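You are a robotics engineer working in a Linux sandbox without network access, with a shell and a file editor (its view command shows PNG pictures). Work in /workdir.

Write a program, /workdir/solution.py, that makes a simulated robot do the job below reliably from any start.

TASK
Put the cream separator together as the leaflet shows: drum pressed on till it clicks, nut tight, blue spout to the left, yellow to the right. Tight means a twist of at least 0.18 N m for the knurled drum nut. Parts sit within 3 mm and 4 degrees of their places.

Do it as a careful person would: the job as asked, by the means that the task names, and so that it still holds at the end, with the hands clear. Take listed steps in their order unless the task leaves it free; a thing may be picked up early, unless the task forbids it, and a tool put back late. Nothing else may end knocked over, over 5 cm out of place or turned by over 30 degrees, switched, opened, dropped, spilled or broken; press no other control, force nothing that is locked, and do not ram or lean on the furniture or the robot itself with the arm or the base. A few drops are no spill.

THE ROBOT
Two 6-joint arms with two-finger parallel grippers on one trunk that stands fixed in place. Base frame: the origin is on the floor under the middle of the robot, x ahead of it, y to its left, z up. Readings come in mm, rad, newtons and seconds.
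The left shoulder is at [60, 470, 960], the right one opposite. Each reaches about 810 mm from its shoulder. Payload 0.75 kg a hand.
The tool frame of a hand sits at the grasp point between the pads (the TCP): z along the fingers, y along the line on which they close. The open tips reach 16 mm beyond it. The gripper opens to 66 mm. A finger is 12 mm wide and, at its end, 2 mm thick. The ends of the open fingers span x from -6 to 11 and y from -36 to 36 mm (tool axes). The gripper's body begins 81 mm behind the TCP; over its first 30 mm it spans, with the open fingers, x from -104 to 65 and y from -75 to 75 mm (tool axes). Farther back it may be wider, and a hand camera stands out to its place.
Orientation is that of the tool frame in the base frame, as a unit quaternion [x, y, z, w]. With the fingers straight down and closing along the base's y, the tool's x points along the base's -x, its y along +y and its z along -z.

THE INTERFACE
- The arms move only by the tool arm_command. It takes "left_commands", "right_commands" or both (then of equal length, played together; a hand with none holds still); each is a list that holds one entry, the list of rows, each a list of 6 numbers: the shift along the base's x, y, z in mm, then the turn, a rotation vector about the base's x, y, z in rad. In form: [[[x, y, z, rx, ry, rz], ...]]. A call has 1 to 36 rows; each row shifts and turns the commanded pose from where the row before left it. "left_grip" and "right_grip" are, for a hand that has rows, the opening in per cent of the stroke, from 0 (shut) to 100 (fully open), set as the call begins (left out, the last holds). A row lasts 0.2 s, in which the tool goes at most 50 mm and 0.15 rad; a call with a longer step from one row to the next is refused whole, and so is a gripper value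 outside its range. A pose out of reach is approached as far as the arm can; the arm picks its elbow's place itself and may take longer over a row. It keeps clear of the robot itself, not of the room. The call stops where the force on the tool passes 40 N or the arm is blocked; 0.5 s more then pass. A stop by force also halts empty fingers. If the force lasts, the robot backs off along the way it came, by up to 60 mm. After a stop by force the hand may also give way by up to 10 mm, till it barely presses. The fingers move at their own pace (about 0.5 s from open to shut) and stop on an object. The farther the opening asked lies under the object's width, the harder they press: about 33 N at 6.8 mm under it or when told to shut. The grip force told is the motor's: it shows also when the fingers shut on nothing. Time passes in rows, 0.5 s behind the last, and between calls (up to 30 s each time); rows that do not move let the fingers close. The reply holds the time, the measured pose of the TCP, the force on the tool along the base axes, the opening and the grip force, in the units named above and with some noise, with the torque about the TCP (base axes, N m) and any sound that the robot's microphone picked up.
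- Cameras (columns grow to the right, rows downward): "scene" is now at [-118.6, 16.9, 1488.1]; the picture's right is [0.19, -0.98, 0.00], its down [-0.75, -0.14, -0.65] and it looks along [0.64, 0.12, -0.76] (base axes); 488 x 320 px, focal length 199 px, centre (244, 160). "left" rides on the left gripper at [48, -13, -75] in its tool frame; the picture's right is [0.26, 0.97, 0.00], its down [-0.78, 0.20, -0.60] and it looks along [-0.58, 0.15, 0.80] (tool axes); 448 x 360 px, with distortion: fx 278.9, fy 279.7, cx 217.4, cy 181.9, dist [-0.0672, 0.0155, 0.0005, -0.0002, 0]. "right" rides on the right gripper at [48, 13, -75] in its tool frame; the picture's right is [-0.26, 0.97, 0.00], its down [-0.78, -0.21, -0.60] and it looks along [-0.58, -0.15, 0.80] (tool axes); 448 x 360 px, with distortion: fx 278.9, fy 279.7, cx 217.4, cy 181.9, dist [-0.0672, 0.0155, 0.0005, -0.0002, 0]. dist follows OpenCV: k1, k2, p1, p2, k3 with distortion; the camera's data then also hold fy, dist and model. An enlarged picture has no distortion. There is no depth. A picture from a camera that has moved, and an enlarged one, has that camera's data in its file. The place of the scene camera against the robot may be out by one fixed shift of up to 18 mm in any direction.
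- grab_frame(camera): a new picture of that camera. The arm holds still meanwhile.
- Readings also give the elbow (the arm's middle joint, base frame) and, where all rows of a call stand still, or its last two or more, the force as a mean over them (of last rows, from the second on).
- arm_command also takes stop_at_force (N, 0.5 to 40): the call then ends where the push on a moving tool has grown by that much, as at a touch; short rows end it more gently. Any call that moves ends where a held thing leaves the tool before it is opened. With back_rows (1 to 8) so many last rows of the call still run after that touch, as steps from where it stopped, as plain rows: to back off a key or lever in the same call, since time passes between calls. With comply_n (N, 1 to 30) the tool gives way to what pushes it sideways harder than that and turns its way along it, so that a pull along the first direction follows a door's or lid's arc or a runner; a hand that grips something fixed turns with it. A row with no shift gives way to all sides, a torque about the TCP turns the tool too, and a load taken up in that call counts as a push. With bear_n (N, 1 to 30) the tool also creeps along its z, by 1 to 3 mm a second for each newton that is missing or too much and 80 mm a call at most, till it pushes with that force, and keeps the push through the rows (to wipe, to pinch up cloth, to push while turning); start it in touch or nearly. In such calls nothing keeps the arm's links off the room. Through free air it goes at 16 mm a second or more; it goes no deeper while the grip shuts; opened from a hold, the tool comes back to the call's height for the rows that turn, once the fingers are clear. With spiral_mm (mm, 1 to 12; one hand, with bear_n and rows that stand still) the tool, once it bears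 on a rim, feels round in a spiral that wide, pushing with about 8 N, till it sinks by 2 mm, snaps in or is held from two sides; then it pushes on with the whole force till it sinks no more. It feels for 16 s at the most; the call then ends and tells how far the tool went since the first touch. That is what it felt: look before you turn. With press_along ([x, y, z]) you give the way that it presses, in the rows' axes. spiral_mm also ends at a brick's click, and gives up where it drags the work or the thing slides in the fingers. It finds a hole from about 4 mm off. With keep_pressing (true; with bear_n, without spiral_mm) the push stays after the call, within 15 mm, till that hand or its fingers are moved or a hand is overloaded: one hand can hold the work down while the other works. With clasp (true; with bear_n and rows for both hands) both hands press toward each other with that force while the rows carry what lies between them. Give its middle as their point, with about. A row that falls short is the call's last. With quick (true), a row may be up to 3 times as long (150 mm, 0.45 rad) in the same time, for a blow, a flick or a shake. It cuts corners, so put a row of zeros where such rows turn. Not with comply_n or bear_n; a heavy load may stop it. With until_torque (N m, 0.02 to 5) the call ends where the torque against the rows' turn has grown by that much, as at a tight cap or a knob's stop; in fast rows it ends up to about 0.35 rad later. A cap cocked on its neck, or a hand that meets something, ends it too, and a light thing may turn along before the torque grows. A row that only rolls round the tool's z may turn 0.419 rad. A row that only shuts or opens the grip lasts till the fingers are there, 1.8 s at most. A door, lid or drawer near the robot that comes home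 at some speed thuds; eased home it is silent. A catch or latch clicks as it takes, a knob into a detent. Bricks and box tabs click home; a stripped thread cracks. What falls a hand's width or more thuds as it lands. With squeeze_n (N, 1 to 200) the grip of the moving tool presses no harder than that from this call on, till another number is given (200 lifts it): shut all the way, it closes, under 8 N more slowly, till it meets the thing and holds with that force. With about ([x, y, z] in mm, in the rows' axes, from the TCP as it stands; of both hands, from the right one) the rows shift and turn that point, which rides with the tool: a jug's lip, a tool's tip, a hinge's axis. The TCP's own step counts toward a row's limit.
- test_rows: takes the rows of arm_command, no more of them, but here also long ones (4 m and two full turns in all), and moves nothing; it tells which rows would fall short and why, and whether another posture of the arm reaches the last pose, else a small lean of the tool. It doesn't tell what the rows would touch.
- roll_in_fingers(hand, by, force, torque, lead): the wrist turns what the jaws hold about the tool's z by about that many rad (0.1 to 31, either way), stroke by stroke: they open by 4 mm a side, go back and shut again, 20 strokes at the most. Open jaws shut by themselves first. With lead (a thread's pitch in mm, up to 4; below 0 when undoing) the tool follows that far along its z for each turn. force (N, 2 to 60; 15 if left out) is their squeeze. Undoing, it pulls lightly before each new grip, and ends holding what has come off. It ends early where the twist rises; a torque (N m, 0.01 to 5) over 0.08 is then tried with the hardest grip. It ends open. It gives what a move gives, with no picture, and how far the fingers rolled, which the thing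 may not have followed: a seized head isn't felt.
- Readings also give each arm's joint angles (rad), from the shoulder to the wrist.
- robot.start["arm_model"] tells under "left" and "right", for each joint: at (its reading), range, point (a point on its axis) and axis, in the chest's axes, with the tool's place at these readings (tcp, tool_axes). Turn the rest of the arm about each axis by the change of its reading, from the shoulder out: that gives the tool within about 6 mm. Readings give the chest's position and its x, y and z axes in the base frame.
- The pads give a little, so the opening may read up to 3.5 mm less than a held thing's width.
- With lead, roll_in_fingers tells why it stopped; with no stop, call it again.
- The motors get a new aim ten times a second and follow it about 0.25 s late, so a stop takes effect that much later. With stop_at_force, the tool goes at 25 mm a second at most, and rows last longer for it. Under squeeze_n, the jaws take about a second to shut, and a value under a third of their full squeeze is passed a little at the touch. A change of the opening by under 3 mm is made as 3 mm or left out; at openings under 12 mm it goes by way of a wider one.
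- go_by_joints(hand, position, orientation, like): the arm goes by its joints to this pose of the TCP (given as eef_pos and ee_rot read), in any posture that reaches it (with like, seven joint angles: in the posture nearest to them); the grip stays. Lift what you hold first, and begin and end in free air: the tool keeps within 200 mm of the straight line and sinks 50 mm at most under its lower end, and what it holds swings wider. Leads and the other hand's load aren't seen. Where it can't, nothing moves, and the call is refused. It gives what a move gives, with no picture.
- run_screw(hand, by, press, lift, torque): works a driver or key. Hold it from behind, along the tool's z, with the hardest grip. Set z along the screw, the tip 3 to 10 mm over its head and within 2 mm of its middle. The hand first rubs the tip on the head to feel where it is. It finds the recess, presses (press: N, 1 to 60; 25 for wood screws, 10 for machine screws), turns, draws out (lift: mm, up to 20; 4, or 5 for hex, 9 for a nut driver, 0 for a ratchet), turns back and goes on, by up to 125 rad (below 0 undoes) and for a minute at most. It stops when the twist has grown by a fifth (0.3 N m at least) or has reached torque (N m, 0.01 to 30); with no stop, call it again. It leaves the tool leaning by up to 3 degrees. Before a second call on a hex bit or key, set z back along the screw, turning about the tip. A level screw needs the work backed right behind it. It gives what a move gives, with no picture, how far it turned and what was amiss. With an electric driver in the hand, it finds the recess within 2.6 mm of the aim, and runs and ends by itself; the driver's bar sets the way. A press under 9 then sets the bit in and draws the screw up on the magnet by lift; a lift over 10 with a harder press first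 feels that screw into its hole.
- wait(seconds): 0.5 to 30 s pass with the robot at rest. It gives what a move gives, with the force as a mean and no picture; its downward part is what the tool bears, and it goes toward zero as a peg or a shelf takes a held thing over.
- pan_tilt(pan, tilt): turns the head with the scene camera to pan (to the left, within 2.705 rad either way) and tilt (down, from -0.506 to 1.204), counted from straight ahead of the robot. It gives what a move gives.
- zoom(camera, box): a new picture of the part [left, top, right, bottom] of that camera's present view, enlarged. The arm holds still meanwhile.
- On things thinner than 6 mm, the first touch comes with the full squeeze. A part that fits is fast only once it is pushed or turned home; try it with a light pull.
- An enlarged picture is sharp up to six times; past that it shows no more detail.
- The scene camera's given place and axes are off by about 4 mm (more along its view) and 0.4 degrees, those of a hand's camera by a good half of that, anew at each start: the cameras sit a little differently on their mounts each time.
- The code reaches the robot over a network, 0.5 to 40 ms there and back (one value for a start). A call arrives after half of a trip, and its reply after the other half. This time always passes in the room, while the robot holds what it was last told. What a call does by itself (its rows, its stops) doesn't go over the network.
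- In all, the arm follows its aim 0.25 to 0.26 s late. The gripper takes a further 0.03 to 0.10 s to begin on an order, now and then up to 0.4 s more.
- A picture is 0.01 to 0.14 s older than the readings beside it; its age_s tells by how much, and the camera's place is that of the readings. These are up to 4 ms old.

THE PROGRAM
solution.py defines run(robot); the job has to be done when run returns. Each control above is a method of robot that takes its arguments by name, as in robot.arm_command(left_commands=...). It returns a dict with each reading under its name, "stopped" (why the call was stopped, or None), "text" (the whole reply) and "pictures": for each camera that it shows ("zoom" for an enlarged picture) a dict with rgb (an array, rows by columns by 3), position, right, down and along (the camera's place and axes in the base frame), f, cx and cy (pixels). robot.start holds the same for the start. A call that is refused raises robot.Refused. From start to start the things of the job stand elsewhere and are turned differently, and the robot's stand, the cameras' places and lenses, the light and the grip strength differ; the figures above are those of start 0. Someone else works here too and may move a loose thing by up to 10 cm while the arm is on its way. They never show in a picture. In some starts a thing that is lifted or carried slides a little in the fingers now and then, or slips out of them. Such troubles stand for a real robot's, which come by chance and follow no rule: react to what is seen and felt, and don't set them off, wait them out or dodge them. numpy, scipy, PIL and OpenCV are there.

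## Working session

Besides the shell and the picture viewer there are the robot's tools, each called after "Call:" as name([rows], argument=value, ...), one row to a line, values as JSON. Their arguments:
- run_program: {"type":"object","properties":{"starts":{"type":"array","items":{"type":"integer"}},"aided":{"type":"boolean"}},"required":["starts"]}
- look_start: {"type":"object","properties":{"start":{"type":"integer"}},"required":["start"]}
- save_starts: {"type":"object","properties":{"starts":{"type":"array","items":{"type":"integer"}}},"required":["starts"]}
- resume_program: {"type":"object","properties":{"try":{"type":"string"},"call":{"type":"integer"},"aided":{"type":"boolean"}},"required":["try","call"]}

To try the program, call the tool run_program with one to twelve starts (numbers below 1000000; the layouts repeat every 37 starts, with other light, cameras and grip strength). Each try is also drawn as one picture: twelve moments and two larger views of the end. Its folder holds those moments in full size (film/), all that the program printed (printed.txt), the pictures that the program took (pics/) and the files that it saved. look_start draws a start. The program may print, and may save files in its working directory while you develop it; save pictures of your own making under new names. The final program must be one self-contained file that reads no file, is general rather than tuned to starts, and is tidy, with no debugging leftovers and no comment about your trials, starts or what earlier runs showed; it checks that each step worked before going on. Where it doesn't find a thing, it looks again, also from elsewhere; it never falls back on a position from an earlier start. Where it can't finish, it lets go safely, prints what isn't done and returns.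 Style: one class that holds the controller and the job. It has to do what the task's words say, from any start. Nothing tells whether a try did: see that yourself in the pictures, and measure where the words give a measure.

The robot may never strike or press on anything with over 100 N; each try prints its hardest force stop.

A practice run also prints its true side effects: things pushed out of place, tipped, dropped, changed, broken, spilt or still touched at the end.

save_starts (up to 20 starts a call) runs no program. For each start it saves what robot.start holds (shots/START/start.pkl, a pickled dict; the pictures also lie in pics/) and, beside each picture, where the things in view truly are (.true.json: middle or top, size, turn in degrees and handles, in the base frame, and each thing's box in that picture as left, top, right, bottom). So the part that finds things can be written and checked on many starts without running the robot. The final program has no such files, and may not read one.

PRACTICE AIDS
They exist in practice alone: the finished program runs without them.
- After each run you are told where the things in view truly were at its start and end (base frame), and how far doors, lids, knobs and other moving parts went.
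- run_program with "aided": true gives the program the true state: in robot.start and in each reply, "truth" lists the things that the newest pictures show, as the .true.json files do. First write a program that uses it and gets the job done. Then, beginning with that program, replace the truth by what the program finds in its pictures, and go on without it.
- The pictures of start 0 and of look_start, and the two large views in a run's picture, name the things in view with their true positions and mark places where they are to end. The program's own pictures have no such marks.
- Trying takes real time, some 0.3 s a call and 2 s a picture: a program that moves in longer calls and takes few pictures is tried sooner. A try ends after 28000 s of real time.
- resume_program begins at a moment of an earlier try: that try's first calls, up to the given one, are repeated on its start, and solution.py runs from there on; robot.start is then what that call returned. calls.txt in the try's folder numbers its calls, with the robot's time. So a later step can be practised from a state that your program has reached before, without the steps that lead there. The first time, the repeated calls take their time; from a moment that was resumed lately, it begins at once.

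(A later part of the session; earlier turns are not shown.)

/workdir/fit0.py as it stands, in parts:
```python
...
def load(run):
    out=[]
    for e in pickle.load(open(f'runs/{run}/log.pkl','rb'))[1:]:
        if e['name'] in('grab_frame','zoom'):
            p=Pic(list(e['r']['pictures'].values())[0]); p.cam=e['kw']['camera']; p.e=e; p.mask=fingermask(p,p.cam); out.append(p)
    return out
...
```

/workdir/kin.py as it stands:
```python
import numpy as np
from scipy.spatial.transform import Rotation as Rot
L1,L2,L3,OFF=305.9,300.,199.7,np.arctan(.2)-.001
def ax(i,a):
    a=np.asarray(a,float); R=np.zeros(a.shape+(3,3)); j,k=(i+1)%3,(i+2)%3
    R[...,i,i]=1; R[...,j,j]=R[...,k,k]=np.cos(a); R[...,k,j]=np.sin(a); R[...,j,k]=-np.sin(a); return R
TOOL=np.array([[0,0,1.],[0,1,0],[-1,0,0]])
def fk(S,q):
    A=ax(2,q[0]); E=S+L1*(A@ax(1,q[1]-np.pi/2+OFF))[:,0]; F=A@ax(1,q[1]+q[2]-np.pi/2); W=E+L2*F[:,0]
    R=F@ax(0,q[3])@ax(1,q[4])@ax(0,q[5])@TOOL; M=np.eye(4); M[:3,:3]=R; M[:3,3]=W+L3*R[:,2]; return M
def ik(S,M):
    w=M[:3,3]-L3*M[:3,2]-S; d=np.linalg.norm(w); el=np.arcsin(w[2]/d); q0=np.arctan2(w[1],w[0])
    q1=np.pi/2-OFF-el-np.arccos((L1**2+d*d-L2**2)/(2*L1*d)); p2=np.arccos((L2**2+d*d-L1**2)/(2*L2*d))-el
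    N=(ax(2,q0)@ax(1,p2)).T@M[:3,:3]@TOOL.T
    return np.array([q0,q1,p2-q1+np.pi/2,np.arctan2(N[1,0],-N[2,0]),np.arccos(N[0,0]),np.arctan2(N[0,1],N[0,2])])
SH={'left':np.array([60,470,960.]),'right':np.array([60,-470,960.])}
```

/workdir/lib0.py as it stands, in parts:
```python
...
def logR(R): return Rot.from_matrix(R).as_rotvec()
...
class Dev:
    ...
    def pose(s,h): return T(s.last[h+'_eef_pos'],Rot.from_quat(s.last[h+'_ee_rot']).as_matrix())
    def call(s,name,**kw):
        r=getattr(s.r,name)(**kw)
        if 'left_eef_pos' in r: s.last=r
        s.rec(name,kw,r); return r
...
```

```bash
cd /workdir; cat > fr4.py <<'E'
import pickle,glob,numpy as np
from kin import *; from lib0 import logR,rv,T
from scipy.optimize import least_squares
np.set_printoptions(precision=1,suppress=True,linewidth=200)
def frames(S,q):
    A=ax(2,q[0]); E=S+L1*(A@ax(1,q[1]-np.pi/2+OFF))[:,0]; F=A@ax(1,q[1]+q[2]-np.pi/2); W=E+L2*F[:,0]; G=F@ax(0,q[3]); M=fk(S,q)
    return np.array([[0,0,1],A[:,1],A[:,1],F[:,0],G[:,1],M[:3,2]]),np.array([S,S,E,W,W,W]),M
def torque(S,q):
    a,p,M=frames(S,q); ms=[(.8,(p[1]+p[2])/2,1),(.9,p[2]*.4+p[3]*.6,2),(.7,M[:3,3]-115*M[:3,2]-8*M[:3,0],5)]
    return np.array([sum(np.cross(c-p[j],[0,0,-9.81*m])@a[j] for m,c,l in ms if l>=j) for j in range(6)])/1000
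if __name__=='__main__':
 for s in (1,2,3):
  o=pickle.load(open(f'runs/010_start{s}/fr.pkl','rb')); st=pickle.load(open(f'shots/{s}/start.pkl','rb'))
  for h in('left','right'):
    P=T(st[h+'_eef_pos'],Rot.from_quat(st[h+'_ee_rot']).as_matrix()); dR=P[:3,:3].T@np.diag([-1.,1,-1]); C=[fk(SH[h],e[h][0]) for e in o]; Q=np.array([e[h][1] for e in o]); tau=np.array([torque(SH[h],q) for q in Q])
    q0=ik(SH[h],P)
    def res(x):
        qc=np.array([ik(SH[h],T(c[:3,3]+x[:3],c[:3,:3]@dR@rv(x[3:6]/1000))) for c in C])*1000; r=[]; q=Q[0]*1000
        for i in range(1,len(C)):
            mid=qc[i]+x[6:12]*tau[i]; d=x[12:18]+x[18:24]*abs(tau[i]); 
            r.append(np.clip(Q[i-1]*1000,mid-d,mid+d)-Q[i]*1000)
        return np.r_[np.ravel(r),x[3:6]*3,x[6:12]*.1,x[18:]*.5]
    x=least_squares(res,np.r_[np.zeros(12),np.ones(6)*4,np.zeros(6)],loss='soft_l1').x; r=res(x)[:-15].reshape(-1,6)
    print(s,h,'off',x[:6],'sag',x[6:12],'d',x[12:18],'dl',x[18:],'rms',np.sqrt((r**2).mean(0)),'start e',(q0-ik(SH[h],T(P[:3,3]+x[:3],np.diag([-1.,1,-1]))))*1000-x[6:12]*torque(SH[h],q0))
 print(tau[[0,23,46]])
E
python3 fr4.py
```

```text
1 left off [ 0.7 -0.3 10.4  1.3  0.1  4.6] sag [-0.   3.3  1.5 10.2 11.9  2.4] d [5.2 5.2 7.8 2.2 4.2 4.9] dl [ 0.   0.9  0.1 -0.1 -4.1 -0.1] rms [2.2 4.  8.9 4.4 5.6 4.7] start e [-1.  -8.5  2.8  0.7 -0.1  5. ]
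1 right off [-0.5 -1.   5.8  0.1  0.1 -3.8] sag [-0.   2.7  2.5 35.7  5.9 32.9] d [ 3.6  4.9 30.8  2.   0.5  4.5] dl [-0.   0.9 -6.3 -0.2  6.6  0. ] rms [ 2.   2.7 10.4  4.1  7.2  4.8] start e [ 0.8 -0.1 -2.8 -1.6  0.2 -3.2]
2 left off [ 1.3  0.2  7.3  0.1 -0.   2.7] sag [ 0.   2.6  2.9 28.9  8.5 -0.2] d [ 4.3  3.5 45.4  3.3  1.1  4.9] dl [-0.   1.1 -9.9  0.6  0.5 -0.1] rms [1.4 2.  5.5 3.4 5.3 3.7] start e [-3.1 -5.5  1.3  1.8 -0.8 -1.1]
2 right off [ 0.5 -0.5  8.6 -0.6 -0.1 -5.6] sag [-0.   2.3  3.3  3.9  7.9 11.5] d [ 4.1  2.4 53.9  1.9  2.5  4. ] dl [  0.    1.2 -11.8  -0.   -0.7  -0.2] rms [1.8 2.4 4.6 4.1 3.9 4.3] start e [ 1.3 -1.5 -2.6  0.4  0.4 -4.6]
3 left off [ 1.2 -0.7  8.4  0.1 -0.8  2.6] sag [ 0.   2.8  3.  23.3  1.2 10.5] d [4.  4.  3.8 2.8 2.  4.2] dl [ 0.   1.   1.3 -0.7  3.7 -0.4] rms [1.5 3.4 5.9 3.3 4.2 3.7] start e [-1.9 -4.6 -0.8  2.9 -1.3  1.9]
3 right off [-0.  -0.5  8.  -1.5 -0.3 -3.3] sag [ 0.   2.9  3.1 17.7  2.8 -0.9] d [ 5.1  5.6 39.1  2.5  2.9  4.5] dl [-0.   0.7 -8.  -0.6  1.6 -0.1] rms [1.4 2.4 7.5 2.9 5.5 3.4] start e [ 0.8 -4.2 -0.8 -1.3 -2.3 -3.3]
[[ 0.   8.1  4.  -0.   0.4  0. ]
 [ 0.   4.5  3.9 -0.1  0.2  0. ]
 [ 0.   8.4  4.   0.1  0.5 -0. ]]
```

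```bash
cd /workdir
cat > solution.py <<'E'
import sys; sys.path.insert(0,'/workdir')
from lib0 import *
from kin import *
from fr4 import torque
np.set_printoptions(precision=1,suppress=True,linewidth=200)
SAG=np.array([0,2.8,2.8,12,10,0])/1000
def run(robot):
    d=Dev(robot); rad=np.radians; rng=np.random.default_rng(0); out=[]
    meas=lambda h:ik(SH[h],d.pose(h))
    for h in SH: q=meas(h); d.cmd[h]=fk(SH[h],q-SAG*torque(SH[h],q))
    trim={h:np.zeros(6) for h in SH}
    def move(qs,n,hold,learn):
        kw={}
        for h in SH:
            rows=[]; q0=meas(h); dr=np.clip((qs[h]-q0)/np.array([.001,.001,.002,.003,.003,.004]),-1,1)
            for f in np.arange(1,n+1)/n:
                q=q0+f*(qs[h]-q0); tau=torque(SH[h],q); D=(np.array([4.3,4,7,2.5,2,4.5])+np.array([0,1,0,0,0,0])*abs(tau))/1000
                P=fk(SH[h],q-SAG*tau+D*dr+trim[h]); rows+=d.rows(h,P,n=1); d.cmd[h]=P
            kw[h+'_commands']=[rows+[[0]*6]*hold]
        q0={h:meas(h) for h in SH}
        r=d.call('arm_command',**kw)
        if r['stopped'] or 'reach' in r['text']: print(r['text'])
        e={}
        for h in SH:
            A=fk(SH[h],qs[h]); B=d.pose(h); e[h]=np.r_[(B-A)[:3,3],np.degrees(logR(B[:3,:3]@A[:3,:3].T))]
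            out.append((h,q0[h],qs[h],ik(SH[h],d.cmd[h]),meas(h),n,hold,r[h+'_contact_force'],r[h+'_joint angles']))
            trim[h]+=learn*(qs[h]-meas(h))
        return e
    for hold in(0,2):
      E=[]
      for base in ([.6,.55,1.05,0,.9,0],[.5,-.1,1.7,.2,1.2,.5],[.6,.55,.8,-.3,.8,-.5]):
        B={'right':np.array(base),'left':np.array(base)*[-1,1,1,-1,1,-1]}
        move(B,20,0,0)
        for i in range(3):
            dq=rng.uniform(-1,1,6)*[.03,.03,.06,.1,.1,.1]; Q={h:B[h]+dq for h in SH}
            es=[move(Q,4 if k==0 else 1,hold,.5) for k in range(4)]
            for k in range(3):
                for h in SH: P=fk(SH[h],Q[h]); P[2,3]-=4; Q[h]=ik(SH[h],P)
                es.append(move(Q,2,hold,.5))
            for h in SH: E.append([e[h] for e in es])
      print('hold',hold); print(np.sqrt((np.array(E)**2).mean(0)).round(2).tolist())
    pickle.dump(out,open('fr2.pkl','wb'))
E
```

```text
(no output)
```

Call:
run_program(starts=[2])

```text
start 2: the program ran to its end; ended at 164 s after 132 calls; force stops 0; side effects: none; picture: runs/011_start2/film.png
truly, at the start (base frame, mm): dividing cone middle [304.0, -49.0, 775.0], turned 101.0 degrees; drum cover middle [340.0, -185.0, 780.0], turned -123.0 degrees; skim milk spout middle [555.0, -265.0, 774.0], turned 0.0 degrees; cream spout middle [358.0, -332.0, 774.0], turned -67.0 degrees; float chamber middle [355.0, 171.0, 779.0], turned 45.0 degrees; milk float middle [365.0, 304.0, 769.0], turned -177.0 degrees; separator bowl middle [601.0, 286.0, 800.0], turned -44.0 degrees; milk stopper middle [628.0, -70.0, 810.0], turned -53.0 degrees; separator drum middle [350.0, 25.0, 792.0], turned -90.0 degrees; knurled drum nut middle [425.0, -150.0, 764.0], turned 119.0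 degrees; separator motor middle [515.0, -25.0, 820.0], turned -90.0 degrees; dairy board middle [465.0, -25.0, 764.0], turned -90.0 degrees
truly, at the end (base frame, mm): dividing cone middle [304.0, -49.0, 775.0], turned 101.0 degrees; drum cover middle [340.0, -185.0, 780.0], turned -123.0 degrees; skim milk spout middle [555.0, -265.0, 774.0], turned 0.0 degrees; cream spout middle [358.0, -332.0, 774.0], turned -67.0 degrees; float chamber middle [355.0, 171.0, 779.0], turned 45.0 degrees; milk float middle [365.0, 304.0, 769.0], turned -177.0 degrees; separator bowl middle [601.0, 286.0, 800.0], turned -44.0 degrees; milk stopper middle [628.0, -70.0, 810.0], turned -53.0 degrees; separator drum middle [350.0, 25.0, 792.0], turned -90.0 degrees; knurled drum nut middle [425.0, -150.0, 764.0], turned 119.0 degrees; separator motor middle [515.0, -25.0, 820.0], turned -90.0 degrees; cream separator leaflet middle [804.0, -289.0, 883.0], turned -96.0 degrees; dairy board middle [465.0, -25.0, 764.0], turned -90.0 degrees
hold 0
[[0.91, 0.7, 2.1, 0.26, 0.24, 0.23], [0.52, 0.43, 1.3, 0.12, 0.22, 0.14], [0.44, 0.53, 0.8, 0.14, 0.12, 0.14], [0.38, 0.42, 0.83, 0.13, 0.13, 0.1], [0.57, 0.6, 1.58, 0.19, 0.18, 0.14], [0.52, 0.48, 1.09, 0.15, 0.1, 0.15], [0.35, 0.49, 1.17, 0.17, 0.13, 0.17]]
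hold 2
[[0.62, 0.91, 1.9, 0.27, 0.33, 0.3], [0.61, 0.42, 1.19, 0.18, 0.21, 0.24], [0.4, 0.41, 1.22, 0.18, 0.19, 0.18], [0.37, 0.45, 0.58, 0.13, 0.14, 0.12], [0.47, 0.56, 1.15, 0.16, 0.15, 0.16], [0.42, 0.29, 0.99, 0.15, 0.18, 0.18], [0.38, 0.35, 1.34, 0.14, 0.12, 0.16]]
```

```bash
cd /workdir; ls; wc -l *.py
```

```text
__pycache__
arm0.py
arm1.py
bundle.pkl
cams0.pkl
carve.py
fit0.py
fit1.py
fr.py
fr2.py
fr3.py
fr4.py
hull.npy
kin.py
lib0.py
mont.py
pics
runs
shapes0.py
shots
solution.py
start0
tab.py
tab2.py
trk.py
v
   29 arm0.py
   25 arm1.py
   26 carve.py
   77 fit0.py
   44 fit1.py
   12 fr.py
   13 fr2.py
   13 fr3.py
   25 fr4.py
   16 kin.py
   60 lib0.py
   13 mont.py
   33 shapes0.py
   42 solution.py
   21 tab.py
   19 tab2.py
   70 trk.py
  538 total
```

```bash
cd /workdir; cat lib0.py kin.py fr4.py trk.py shapes0.py
```

```text
import numpy as np, pickle, time, cv2
from scipy.spatial.transform import Rotation as Rot
J=[0,1,3,4,5,6]
def T(p=(0,0,0),R=np.eye(3)):
    M=np.eye(4); M[:3,:3]=R; M[:3,3]=p; return M
def rv(v): return cv2.Rodrigues(np.asarray(v,float))[0]
def logR(R): return Rot.from_matrix(R).as_rotvec()
def toolR(az,tilt,roll=0.):
    z=np.array([np.sin(tilt)*np.cos(az),np.sin(tilt)*np.sin(az),-np.cos(tilt)]); y=np.array([-np.sin(az),np.cos(az),0])
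    return np.c_[np.cross(y,z),y,z]@rv([0,0,roll])
class Kin:
    def __init__(s,m,chest):
        s.at=np.array(m['at'])[J]; s.rng=np.array(m['range'])[J]; s.pt=np.array(m['point'])[J]+chest
        s.ax=np.array(m['axis'])[J]; s.ax/=np.linalg.norm(s.ax,axis=1)[:,None]
        s.M=T(np.array(m['tcp'])+chest,Rot.from_matrix(np.array(m['tool_axes']).T).as_matrix())
    def fk(s,q,jac=False):
        A=np.eye(4); ax=[];pt=[]
        for i in range(6):
            ax.append(A[:3,:3]@s.ax[i]); pt.append(A[:3,:3]@s.pt[i]+A[:3,3])
            R=rv(s.ax[i]*(q[i]-s.at[i])); A=A@T(s.pt[i]-R@s.pt[i],R)
        A=A@s.M
        if not jac: return A
        ax=np.array(ax);pt=np.array(pt)
        return A,np.r_[np.cross(ax,A[:3,3]-pt).T,ax.T],ax,pt
    def ik(s,P,q):
        q=np.array(q,float)
        for i in range(50):
            A,Jm,_,_=s.fk(q,True); e=np.r_[P[:3,3]-A[:3,3],logR(P[:3,:3]@A[:3,:3].T)]
            d=np.linalg.solve(Jm,e); m=np.abs(d).max(); q+=d*min(1,.3/max(m,1e-9))
            if m<1e-7: break
        return q
class Dev:
    def __init__(s,robot):
        s.r=robot; s.last=robot.start; s.log=[]; st=robot.start
        s.cmd={h:s.pose(h) for h in('left','right')}
        if 'arm_model' in st: s.kin={h:Kin(st['arm_model'][h],np.array(st['chest position'])) for h in s.cmd}
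        s.rec('start',{},st)
    def rec(s,name,kw,r):
        s.log.append(dict(name=name,kw=kw,r=r,cmd={h:c.copy() for h,c in s.cmd.items()},state={k:v for k,v in s.last.items() if k not in('pictures','text')}))
    def pose(s,h): return T(s.last[h+'_eef_pos'],Rot.from_quat(s.last[h+'_ee_rot']).as_matrix())
    def call(s,name,**kw):
        r=getattr(s.r,name)(**kw)
        if 'left_eef_pos' in r: s.last=r
        s.rec(name,kw,r); return r
    def rows(s,h,P,step=35,turn=.12,n=None):
        A=s.cmd[h]; d=P[:3,3]-A[:3,3]; w=logR(P[:3,:3]@A[:3,:3].T)
        n=n or max(1,int(np.ceil(max(np.linalg.norm(d)/step,np.linalg.norm(w)/turn))))
        return [list(np.r_[d,w]/n)]*n
    def go(s,h,P,step=35,hold=0,**kw):
        rows=s.rows(h,P,step)+[[0]*6]*hold; s.cmd[h]=P.copy()
        for i in range(0,len(rows),36):
            r=s.call('arm_command',**{h+'_commands':[rows[i:i+36]]},**kw)
            if r['stopped']: print('STOPPED',r['stopped'])
        return r
    def save(s): pickle.dump(s.log,open('log.pkl','wb'))
CAMP={'left':np.array([48,-13,-75.]),'right':np.array([48,13,-75.])}
CAMA={'left':np.array([-.58,.15,.8]),'right':np.array([-.58,-.15,.8])}
def view_pose(h,P,az,el,D):
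    R=toolR(az,np.pi/2-el-np.radians(36)); a=R@CAMA[h]; a/=np.linalg.norm(a)
    return T(np.array(P)-D*a-R@CAMP[h],R)
import numpy as np
from scipy.spatial.transform import Rotation as Rot
L1,L2,L3,OFF=305.9,300.,199.7,np.arctan(.2)-.001
def ax(i,a):
    a=np.asarray(a,float); R=np.zeros(a.shape+(3,3)); j,k=(i+1)%3,(i+2)%3
    R[...,i,i]=1; R[...,j,j]=R[...,k,k]=np.cos(a); R[...,k,j]=np.sin(a); R[...,j,k]=-np.sin(a); return R
TOOL=np.array([[0,0,1.],[0,1,0],[-1,0,0]])
def fk(S,q):
    A=ax(2,q[0]); E=S+L1*(A@ax(1,q[1]-np.pi/2+OFF))[:,0]; F=A@ax(1,q[1]+q[2]-np.pi/2); W=E+L2*F[:,0]
    R=F@ax(0,q[3])@ax(1,q[4])@ax(0,q[5])@TOOL; M=np.eye(4); M[:3,:3]=R; M[:3,3]=W+L3*R[:,2]; return M
def ik(S,M):
    w=M[:3,3]-L3*M[:3,2]-S; d=np.linalg.norm(w); el=np.arcsin(w[2]/d); q0=np.arctan2(w[1],w[0])
    q1=np.pi/2-OFF-el-np.arccos((L1**2+d*d-L2**2)/(2*L1*d)); p2=np.arccos((L2**2+d*d-L1**2)/(2*L2*d))-el
    N=(ax(2,q0)@ax(1,p2)).T@M[:3,:3]@TOOL.T
    return np.array([q0,q1,p2-q1+np.pi/2,np.arctan2(N[1,0],-N[2,0]),np.arccos(N[0,0]),np.arctan2(N[0,1],N[0,2])])
SH={'left':np.array([60,470,960.]),'right':np.array([60,-470,960.])}
import pickle,glob,numpy as np
from kin import *; from lib0 import logR,rv,T
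from scipy.optimize import least_squares
np.set_printoptions(precision=1,suppress=True,linewidth=200)
def frames(S,q):
    A=ax(2,q[0]); E=S+L1*(A@ax(1,q[1]-np.pi/2+OFF))[:,0]; F=A@ax(1,q[1]+q[2]-np.pi/2); W=E+L2*F[:,0]; G=F@ax(0,q[3]); M=fk(S,q)
    return np.array([[0,0,1],A[:,1],A[:,1],F[:,0],G[:,1],M[:3,2]]),np.array([S,S,E,W,W,W]),M
def torque(S,q):
    a,p,M=frames(S,q); ms=[(.8,(p[1]+p[2])/2,1),(.9,p[2]*.4+p[3]*.6,2),(.7,M[:3,3]-115*M[:3,2]-8*M[:3,0],5)]
    return np.array([sum(np.cross(c-p[j],[0,0,-9.81*m])@a[j] for m,c,l in ms if l>=j) for j in range(6)])/1000
if __name__=='__main__':
 for s in (1,2,3):
  o=pickle.load(open(f'runs/010_start{s}/fr.pkl','rb')); st=pickle.load(open(f'shots/{s}/start.pkl','rb'))
  for h in('left','right'):
    P=T(st[h+'_eef_pos'],Rot.from_quat(st[h+'_ee_rot']).as_matrix()); dR=P[:3,:3].T@np.diag([-1.,1,-1]); C=[fk(SH[h],e[h][0]) for e in o]; Q=np.array([e[h][1] for e in o]); tau=np.array([torque(SH[h],q) for q in Q])
    q0=ik(SH[h],P)
    def res(x):
        qc=np.array([ik(SH[h],T(c[:3,3]+x[:3],c[:3,:3]@dR@rv(x[3:6]/1000))) for c in C])*1000; r=[]; q=Q[0]*1000
        for i in range(1,len(C)):
            mid=qc[i]+x[6:12]*tau[i]; d=x[12:18]+x[18:24]*abs(tau[i]); 
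            r.append(np.clip(Q[i-1]*1000,mid-d,mid+d)-Q[i]*1000)
        return np.r_[np.ravel(r),x[3:6]*3,x[6:12]*.1,x[18:]*.5]
    x=least_squares(res,np.r_[np.zeros(12),np.ones(6)*4,np.zeros(6)],loss='soft_l1').x; r=res(x)[:-15].reshape(-1,6)
    print(s,h,'off',x[:6],'sag',x[6:12],'d',x[12:18],'dl',x[18:],'rms',np.sqrt((r**2).mean(0)),'start e',(q0-ik(SH[h],T(P[:3,3]+x[:3],np.diag([-1.,1,-1]))))*1000-x[6:12]*torque(SH[h],q0))
 print(tau[[0,23,46]])
import numpy as np, cv2
from scipy.ndimage import map_coordinates
from lib0 import T, rv, logR, Rot
def inv(M): return T(-M[:3,:3].T@M[:3,3],M[:3,:3].T)
def app(M,p): return p@M[:3,:3].T+M[:3,3]
class Pic:
    def __init__(s,p):
        s.rgb=p['rgb']; R=Rot.from_matrix(np.c_[p['right'],p['down'],p['along']]).as_matrix(); s.given=T(p['position'],R)
        s.f=np.array([p['f'],p.get('fy',p['f'])]); s.c=np.array([p['cx'],p['cy']])-.5; s.k=p['dist'][:2] if 'dist' in p else (0,0)
        s.h,s.w=s.rgb.shape[:2]
        im=np.sqrt(s.rgb.astype(np.float32)/255+.02)
        y=im.mean(2,keepdims=True); im=y+2*(im-y)
        s.im=cv2.GaussianBlur(im,(0,0),.8); s._F={}
    def proj(s,X):
        x=X[...,:2]/np.maximum(X[...,2:],1); r2=np.minimum((x**2).sum(-1,keepdims=True),2)
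        return x*(1+s.k[0]*r2+s.k[1]*r2*r2)*s.f+s.c
    def field(s,sig):
        if 0 not in s._F:
            im=cv2.GaussianBlur(s.im,(0,0),.6)
            gx=cv2.Sobel(im,cv2.CV_32F,1,0)/8; gy=cv2.Sobel(im,cv2.CV_32F,0,1)/8
            a=(gx*gx-gy*gy).sum(2); b=2*(gx*gy).sum(2); m=np.hypot(a,b); th=.5*np.arctan2(b,a)
            X,Y=np.meshgrid(np.arange(s.w,dtype=np.float32),np.arange(s.h,dtype=np.float32))
            keep=np.ones_like(m,bool)
            for sg in(1,-1): keep&=m>=cv2.remap(m,X+sg*np.cos(th),Y+sg*np.sin(th),cv2.INTER_LINEAR)
            s.noise=np.sqrt(np.median(m)); e=(4*s.noise)**2
            s._F[0]=np.dstack([a,b])*(keep/(m+e+1e-9))[...,None].astype(np.float32)
        if sig not in s._F: s._F[sig]=cv2.GaussianBlur(s._F[0],(0,0),sig)*sig*2.5
        return s._F[sig]
def contour(prof,C,step):
    """samples (segment, fraction, angle, is_circle) of a lathe profile seen from C"""
    out=[]; rho=np.hypot(C[0],C[1]); phi=np.arctan2(C[1],C[0])
    for i,(r,z,e) in enumerate(prof):
        if e and r>0:
            n=int(np.clip(2*np.pi*r/step,10,90)); t=phi+(np.arange(n)+.5)*2*np.pi/n
            out.append(np.c_[np.full(n,i),np.zeros(n),t,np.ones(n)])
        if i+1<len(prof):
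            dr,dz=prof[i+1][0]-r,prof[i+1][1]-z
            if dz>2:
                c=(r+dr/dz*(C[2]-z))/rho
                if abs(c)<.98:
                    n=int(np.clip(np.hypot(dr,dz)/step,1,20)); f=(np.arange(n)+.5)/n
                    for sg in(1,-1): out.append(np.c_[np.full(n,i),f,np.full(n,phi+sg*np.arccos(c)),np.zeros(n)])
    return np.vstack(out)
def points(prof,S):
    P=np.array(prof,float)[:,:2]; D=np.diff(P,axis=0); D/=np.linalg.norm(D,axis=1)[:,None]+1e-9
    N=np.c_[D[:,1],-D[:,0]]; Nv=np.r_[N[:1],N[:-1]+N[1:],N[-1:]]; Nv/=np.linalg.norm(Nv,axis=1)[:,None]+1e-9
    i=S[:,0].astype(int); j=np.minimum(i+1,len(P)-1); k=np.minimum(i,len(D)-1); circ=S[:,3:]>0
    rz=P[i]+(P[j]-P[i])*S[:,1:2]; c,sn=np.cos(S[:,2]),np.sin(S[:,2])
    L=lambda v:np.c_[v[:,0]*c,v[:,0]*sn,v[:,1]]
    return L(rz),np.where(circ,np.c_[-sn,c,0*c],L(D[k])),L(np.where(circ,Nv[i],N[k]))
def hidden(prof,X,C):
    P=np.array(prof,float)[:,:2]; r0,z0=P[:-1].T; r1,z1=P[1:].T; dz=z1-z0; dz=np.where(abs(dz)<1e-3,1e-3,dz); k=(r1-r0)/dz
    d=C-X; e=r0+k*(X[:,2:]-z0); g=k*d[:,2:]
    a=(d[:,:2]**2).sum(1)[:,None]-g*g; b=(X[:,:2]*d[:,:2]).sum(1)[:,None]-e*g; c=(X[:,:2]**2).sum(1)[:,None]-e*e
    q=b*b-a*c; ok=q>0; q=np.sqrt(np.maximum(q,0)); hit=np.zeros(len(X),bool)
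    for sg in(1,-1):
        t=(-b+sg*q)/(a+1e-12); f=(X[:,2:]+t*d[:,2:]-z0)/dz
        hit|=(ok&(t>0)&(t<1)&(f>=0)&(f<=1)).any(1)
    return hit
def edges(pic,u,n,rng):
    """nearest-edge offsets along normals"""
    o=np.arange(-rng-2,rng+2.01,.5); t=np.c_[-n[:,1],n[:,0]]; acc=0
    for a in(-1.5,0,1.5):
        U=(u[:,None]+a*t[:,None]+o[None,:,None]*n[:,None]).astype(np.float32)
        acc=acc+cv2.remap(pic.im,U[...,0],U[...,1],cv2.INTER_LINEAR,borderMode=cv2.BORDER_REPLICATE)/3
    g=np.linalg.norm(acc[:,2:]-acc[:,:-2],axis=2); o=o[1:-1]
    pic.field(0); m=g[:,1:-1]; pk=(m>=g[:,:-2])&(m>g[:,2:])&(m>2.5*pic.noise)
    sc=np.where(pk,m/(m+4*pic.noise)*np.exp(-.5*(o[1:-1]/(rng*.7))**2),0); j=sc.argmax(1); I=np.arange(len(u))
    a,b,c=g[I,j],g[I,j+1],g[I,j+2]
    return o[j+1]+.25*(a-c)/(a-2*b+c-1e-9), np.where(sc[I,j]>0,b/(b+4*pic.noise),0)
import numpy as np
from lib0 import T,rv
# profile: (r,z,edge) with names for fitted values
D={'motor':([(0,4,0),('r0',4,0),('r1','z1',1),('r2','z2',0),('r3','z3',0),('r4','z4',0),('ro','zs',1),('ro','zt',1),('ri','zt',1),('ri','zf',1),('rf','zf',0),('rf','zg',1),('rs','zg',0),('rs',123,0),('rs2',124,1),(0,124,0)],
   dict(r0=73,r1=76,z1=7,r2=75,z2=30,r3=70,z3=70,r4=63,z4=95,ro=60,zs=102,zt=118,ri=57,zf=102,rf=12,zg=108,rs=5,rs2=4)),
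 'drum':([(0,0,0),(29,0,1),(29,'zb',1),('r1','zb',0),('r2','z2',1),('rt','z2',0),('rt','z3',1),('rs','z3',0),('rs',69,1),(0,69,0)],dict(zb=10,r1=24,r2=10,z2=34,rt=7,z3=56,rs=5)),
 'cone':([(24,0,0),(26,0,1),('r1','z1',1),('rn','z1',0),('rn',34,1),('rh',34,1),('rh',18,0),(24,0,0)],dict(r1=12.5,z1=20,rn=10.5,rh=7.7)),
 'cover':([(27,0,0),(29,0,1),(29,'zb',1),('rn','z1',1),('rn','z2',1),('rc',44,1),('rh',44,1),('rh',28,0),(27,0,0)],dict(zb=6,rn=16.5,z1=28,z2=43,rc=15.5,rh=7.5)),
 'nut':([('rh',0,0),('r',0,1),('r','z1',1),('rc',12,1),('rh',12,1),('rh',0,0)],dict(r=14.2,z1=11,rc=13,rh=6)),
 'blue':([('rh',0,0),('rs',0,1),('rs','zs',0),(60,'zs',1),(60,32,1),('ri',32,1),('ri','zf',0),('rw','zf',0),('rw','zw',1),('rh','zw',1),('rh',0,1)],dict(rh=31,rs=55,zs=6,ri=57,zf=9,rw=34,zw=26)),
 'yellow':([('rh','zh',0),('rs',0,1),('rs','zs',0),(60,'zs',1),(60,32,1),('ri',32,1),('ri','zf',0),('rw','zf',1),('rw','zw',1),('rh','zw',1),('rh','zh',1)],dict(rh=20.5,zh=6,rs=55,zs=6,ri=57,zf=9,rw=23.5,zw=22)),
 'chamber':([(0,0,0),('rs',0,1),('rs','zs',0),(60,'zs',1),(60,42,1),('ri',42,1),('ri','zf',1),('rw','zf',0),('rw','zw',1),('rh','zw',1),('rh','zf',0),(0,'zf',0)],dict(rs=55,zs=6,ri=57,zf=10,rw=26.5,zw=20,rh=23.5)),
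 'float':([(0,0,0),('r',0,1),('r','z1',1),('rc','z2',1),('rk','z2',0),('rk',23,1),(0,23,0)],dict(r=21.5,z1=16,rc=19.5,z2=18,rk=4)),
 'bowl':([(0,0,0),('rs',0,1),('rs','zs',0),('r1','zs',1),(92,'z2',1),(92,84,1),('ri',84,1),('ri','z3',1),('rf','zf',1),('rb','zf',0),('rb','zb',1),('rh','zb',1),('rh',10,0),(0,10,0)],dict(rs=55,zs=6,r1=60,z2=44,ri=89,z3=45,rf=57,zf=10,rb=10,zb=28,rh=6.5)),
 'stopper':([(0,0,0),('rt',0,1),('rt','z1',0),(10,'z1',1),(10,'z2',1),('rs','z2',0),('rs',88,0),(0,88,0)],dict(rt=5.5,z1=13,z2=16,rs=5)),
 'btube':([(0,61,0),('r',61,0),('r',141,1),(0,141,0)],dict(r=10,h=18,dip=0)),
 'ytube':([(0,61,0),('r',61,0),('r',126,1),(0,126,0)],dict(r=10,h=18,dip=0)),
}
NAMES={'separator motor':'motor','separator drum':'drum','dividing cone':'cone','drum cover':'cover','knurled drum nut':'nut','skim milk spout':'blue','cream spout':'yellow','float chamber':'chamber','milk float':'float','separator bowl':'bowl','milk stopper':'stopper'}
def prof(n,par): return [tuple(par[n][v] if isinstance(v,str) else v for v in p) for p in D[n][0]]
def sub(n,par):
    if n.endswith('tube'): return T([0,0,par[n]['h']])@T([0,-60,0],rv([np.pi/2+par[n]['dip']/100,0,0]))@T([0,0,-60])
    return np.eye(4)
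def truth_poses(things):
    P={}
    for t in things:
        if t['name'] in NAMES:
            n=NAMES[t['name']]; P[n]=T([*t['centre'][:2],t['foot_top_z'][0]],rv([0,0,np.radians(t['yaw'])]))
    for n,o in(('blue',40.5),('yellow',33)):
        if n in P: P[n]=P[n]@T([0,o,0])
    if 'blue' in P: P['btube']=P['blue']
    if 'yellow' in P: P['ytube']=P['yellow']
    return P
```

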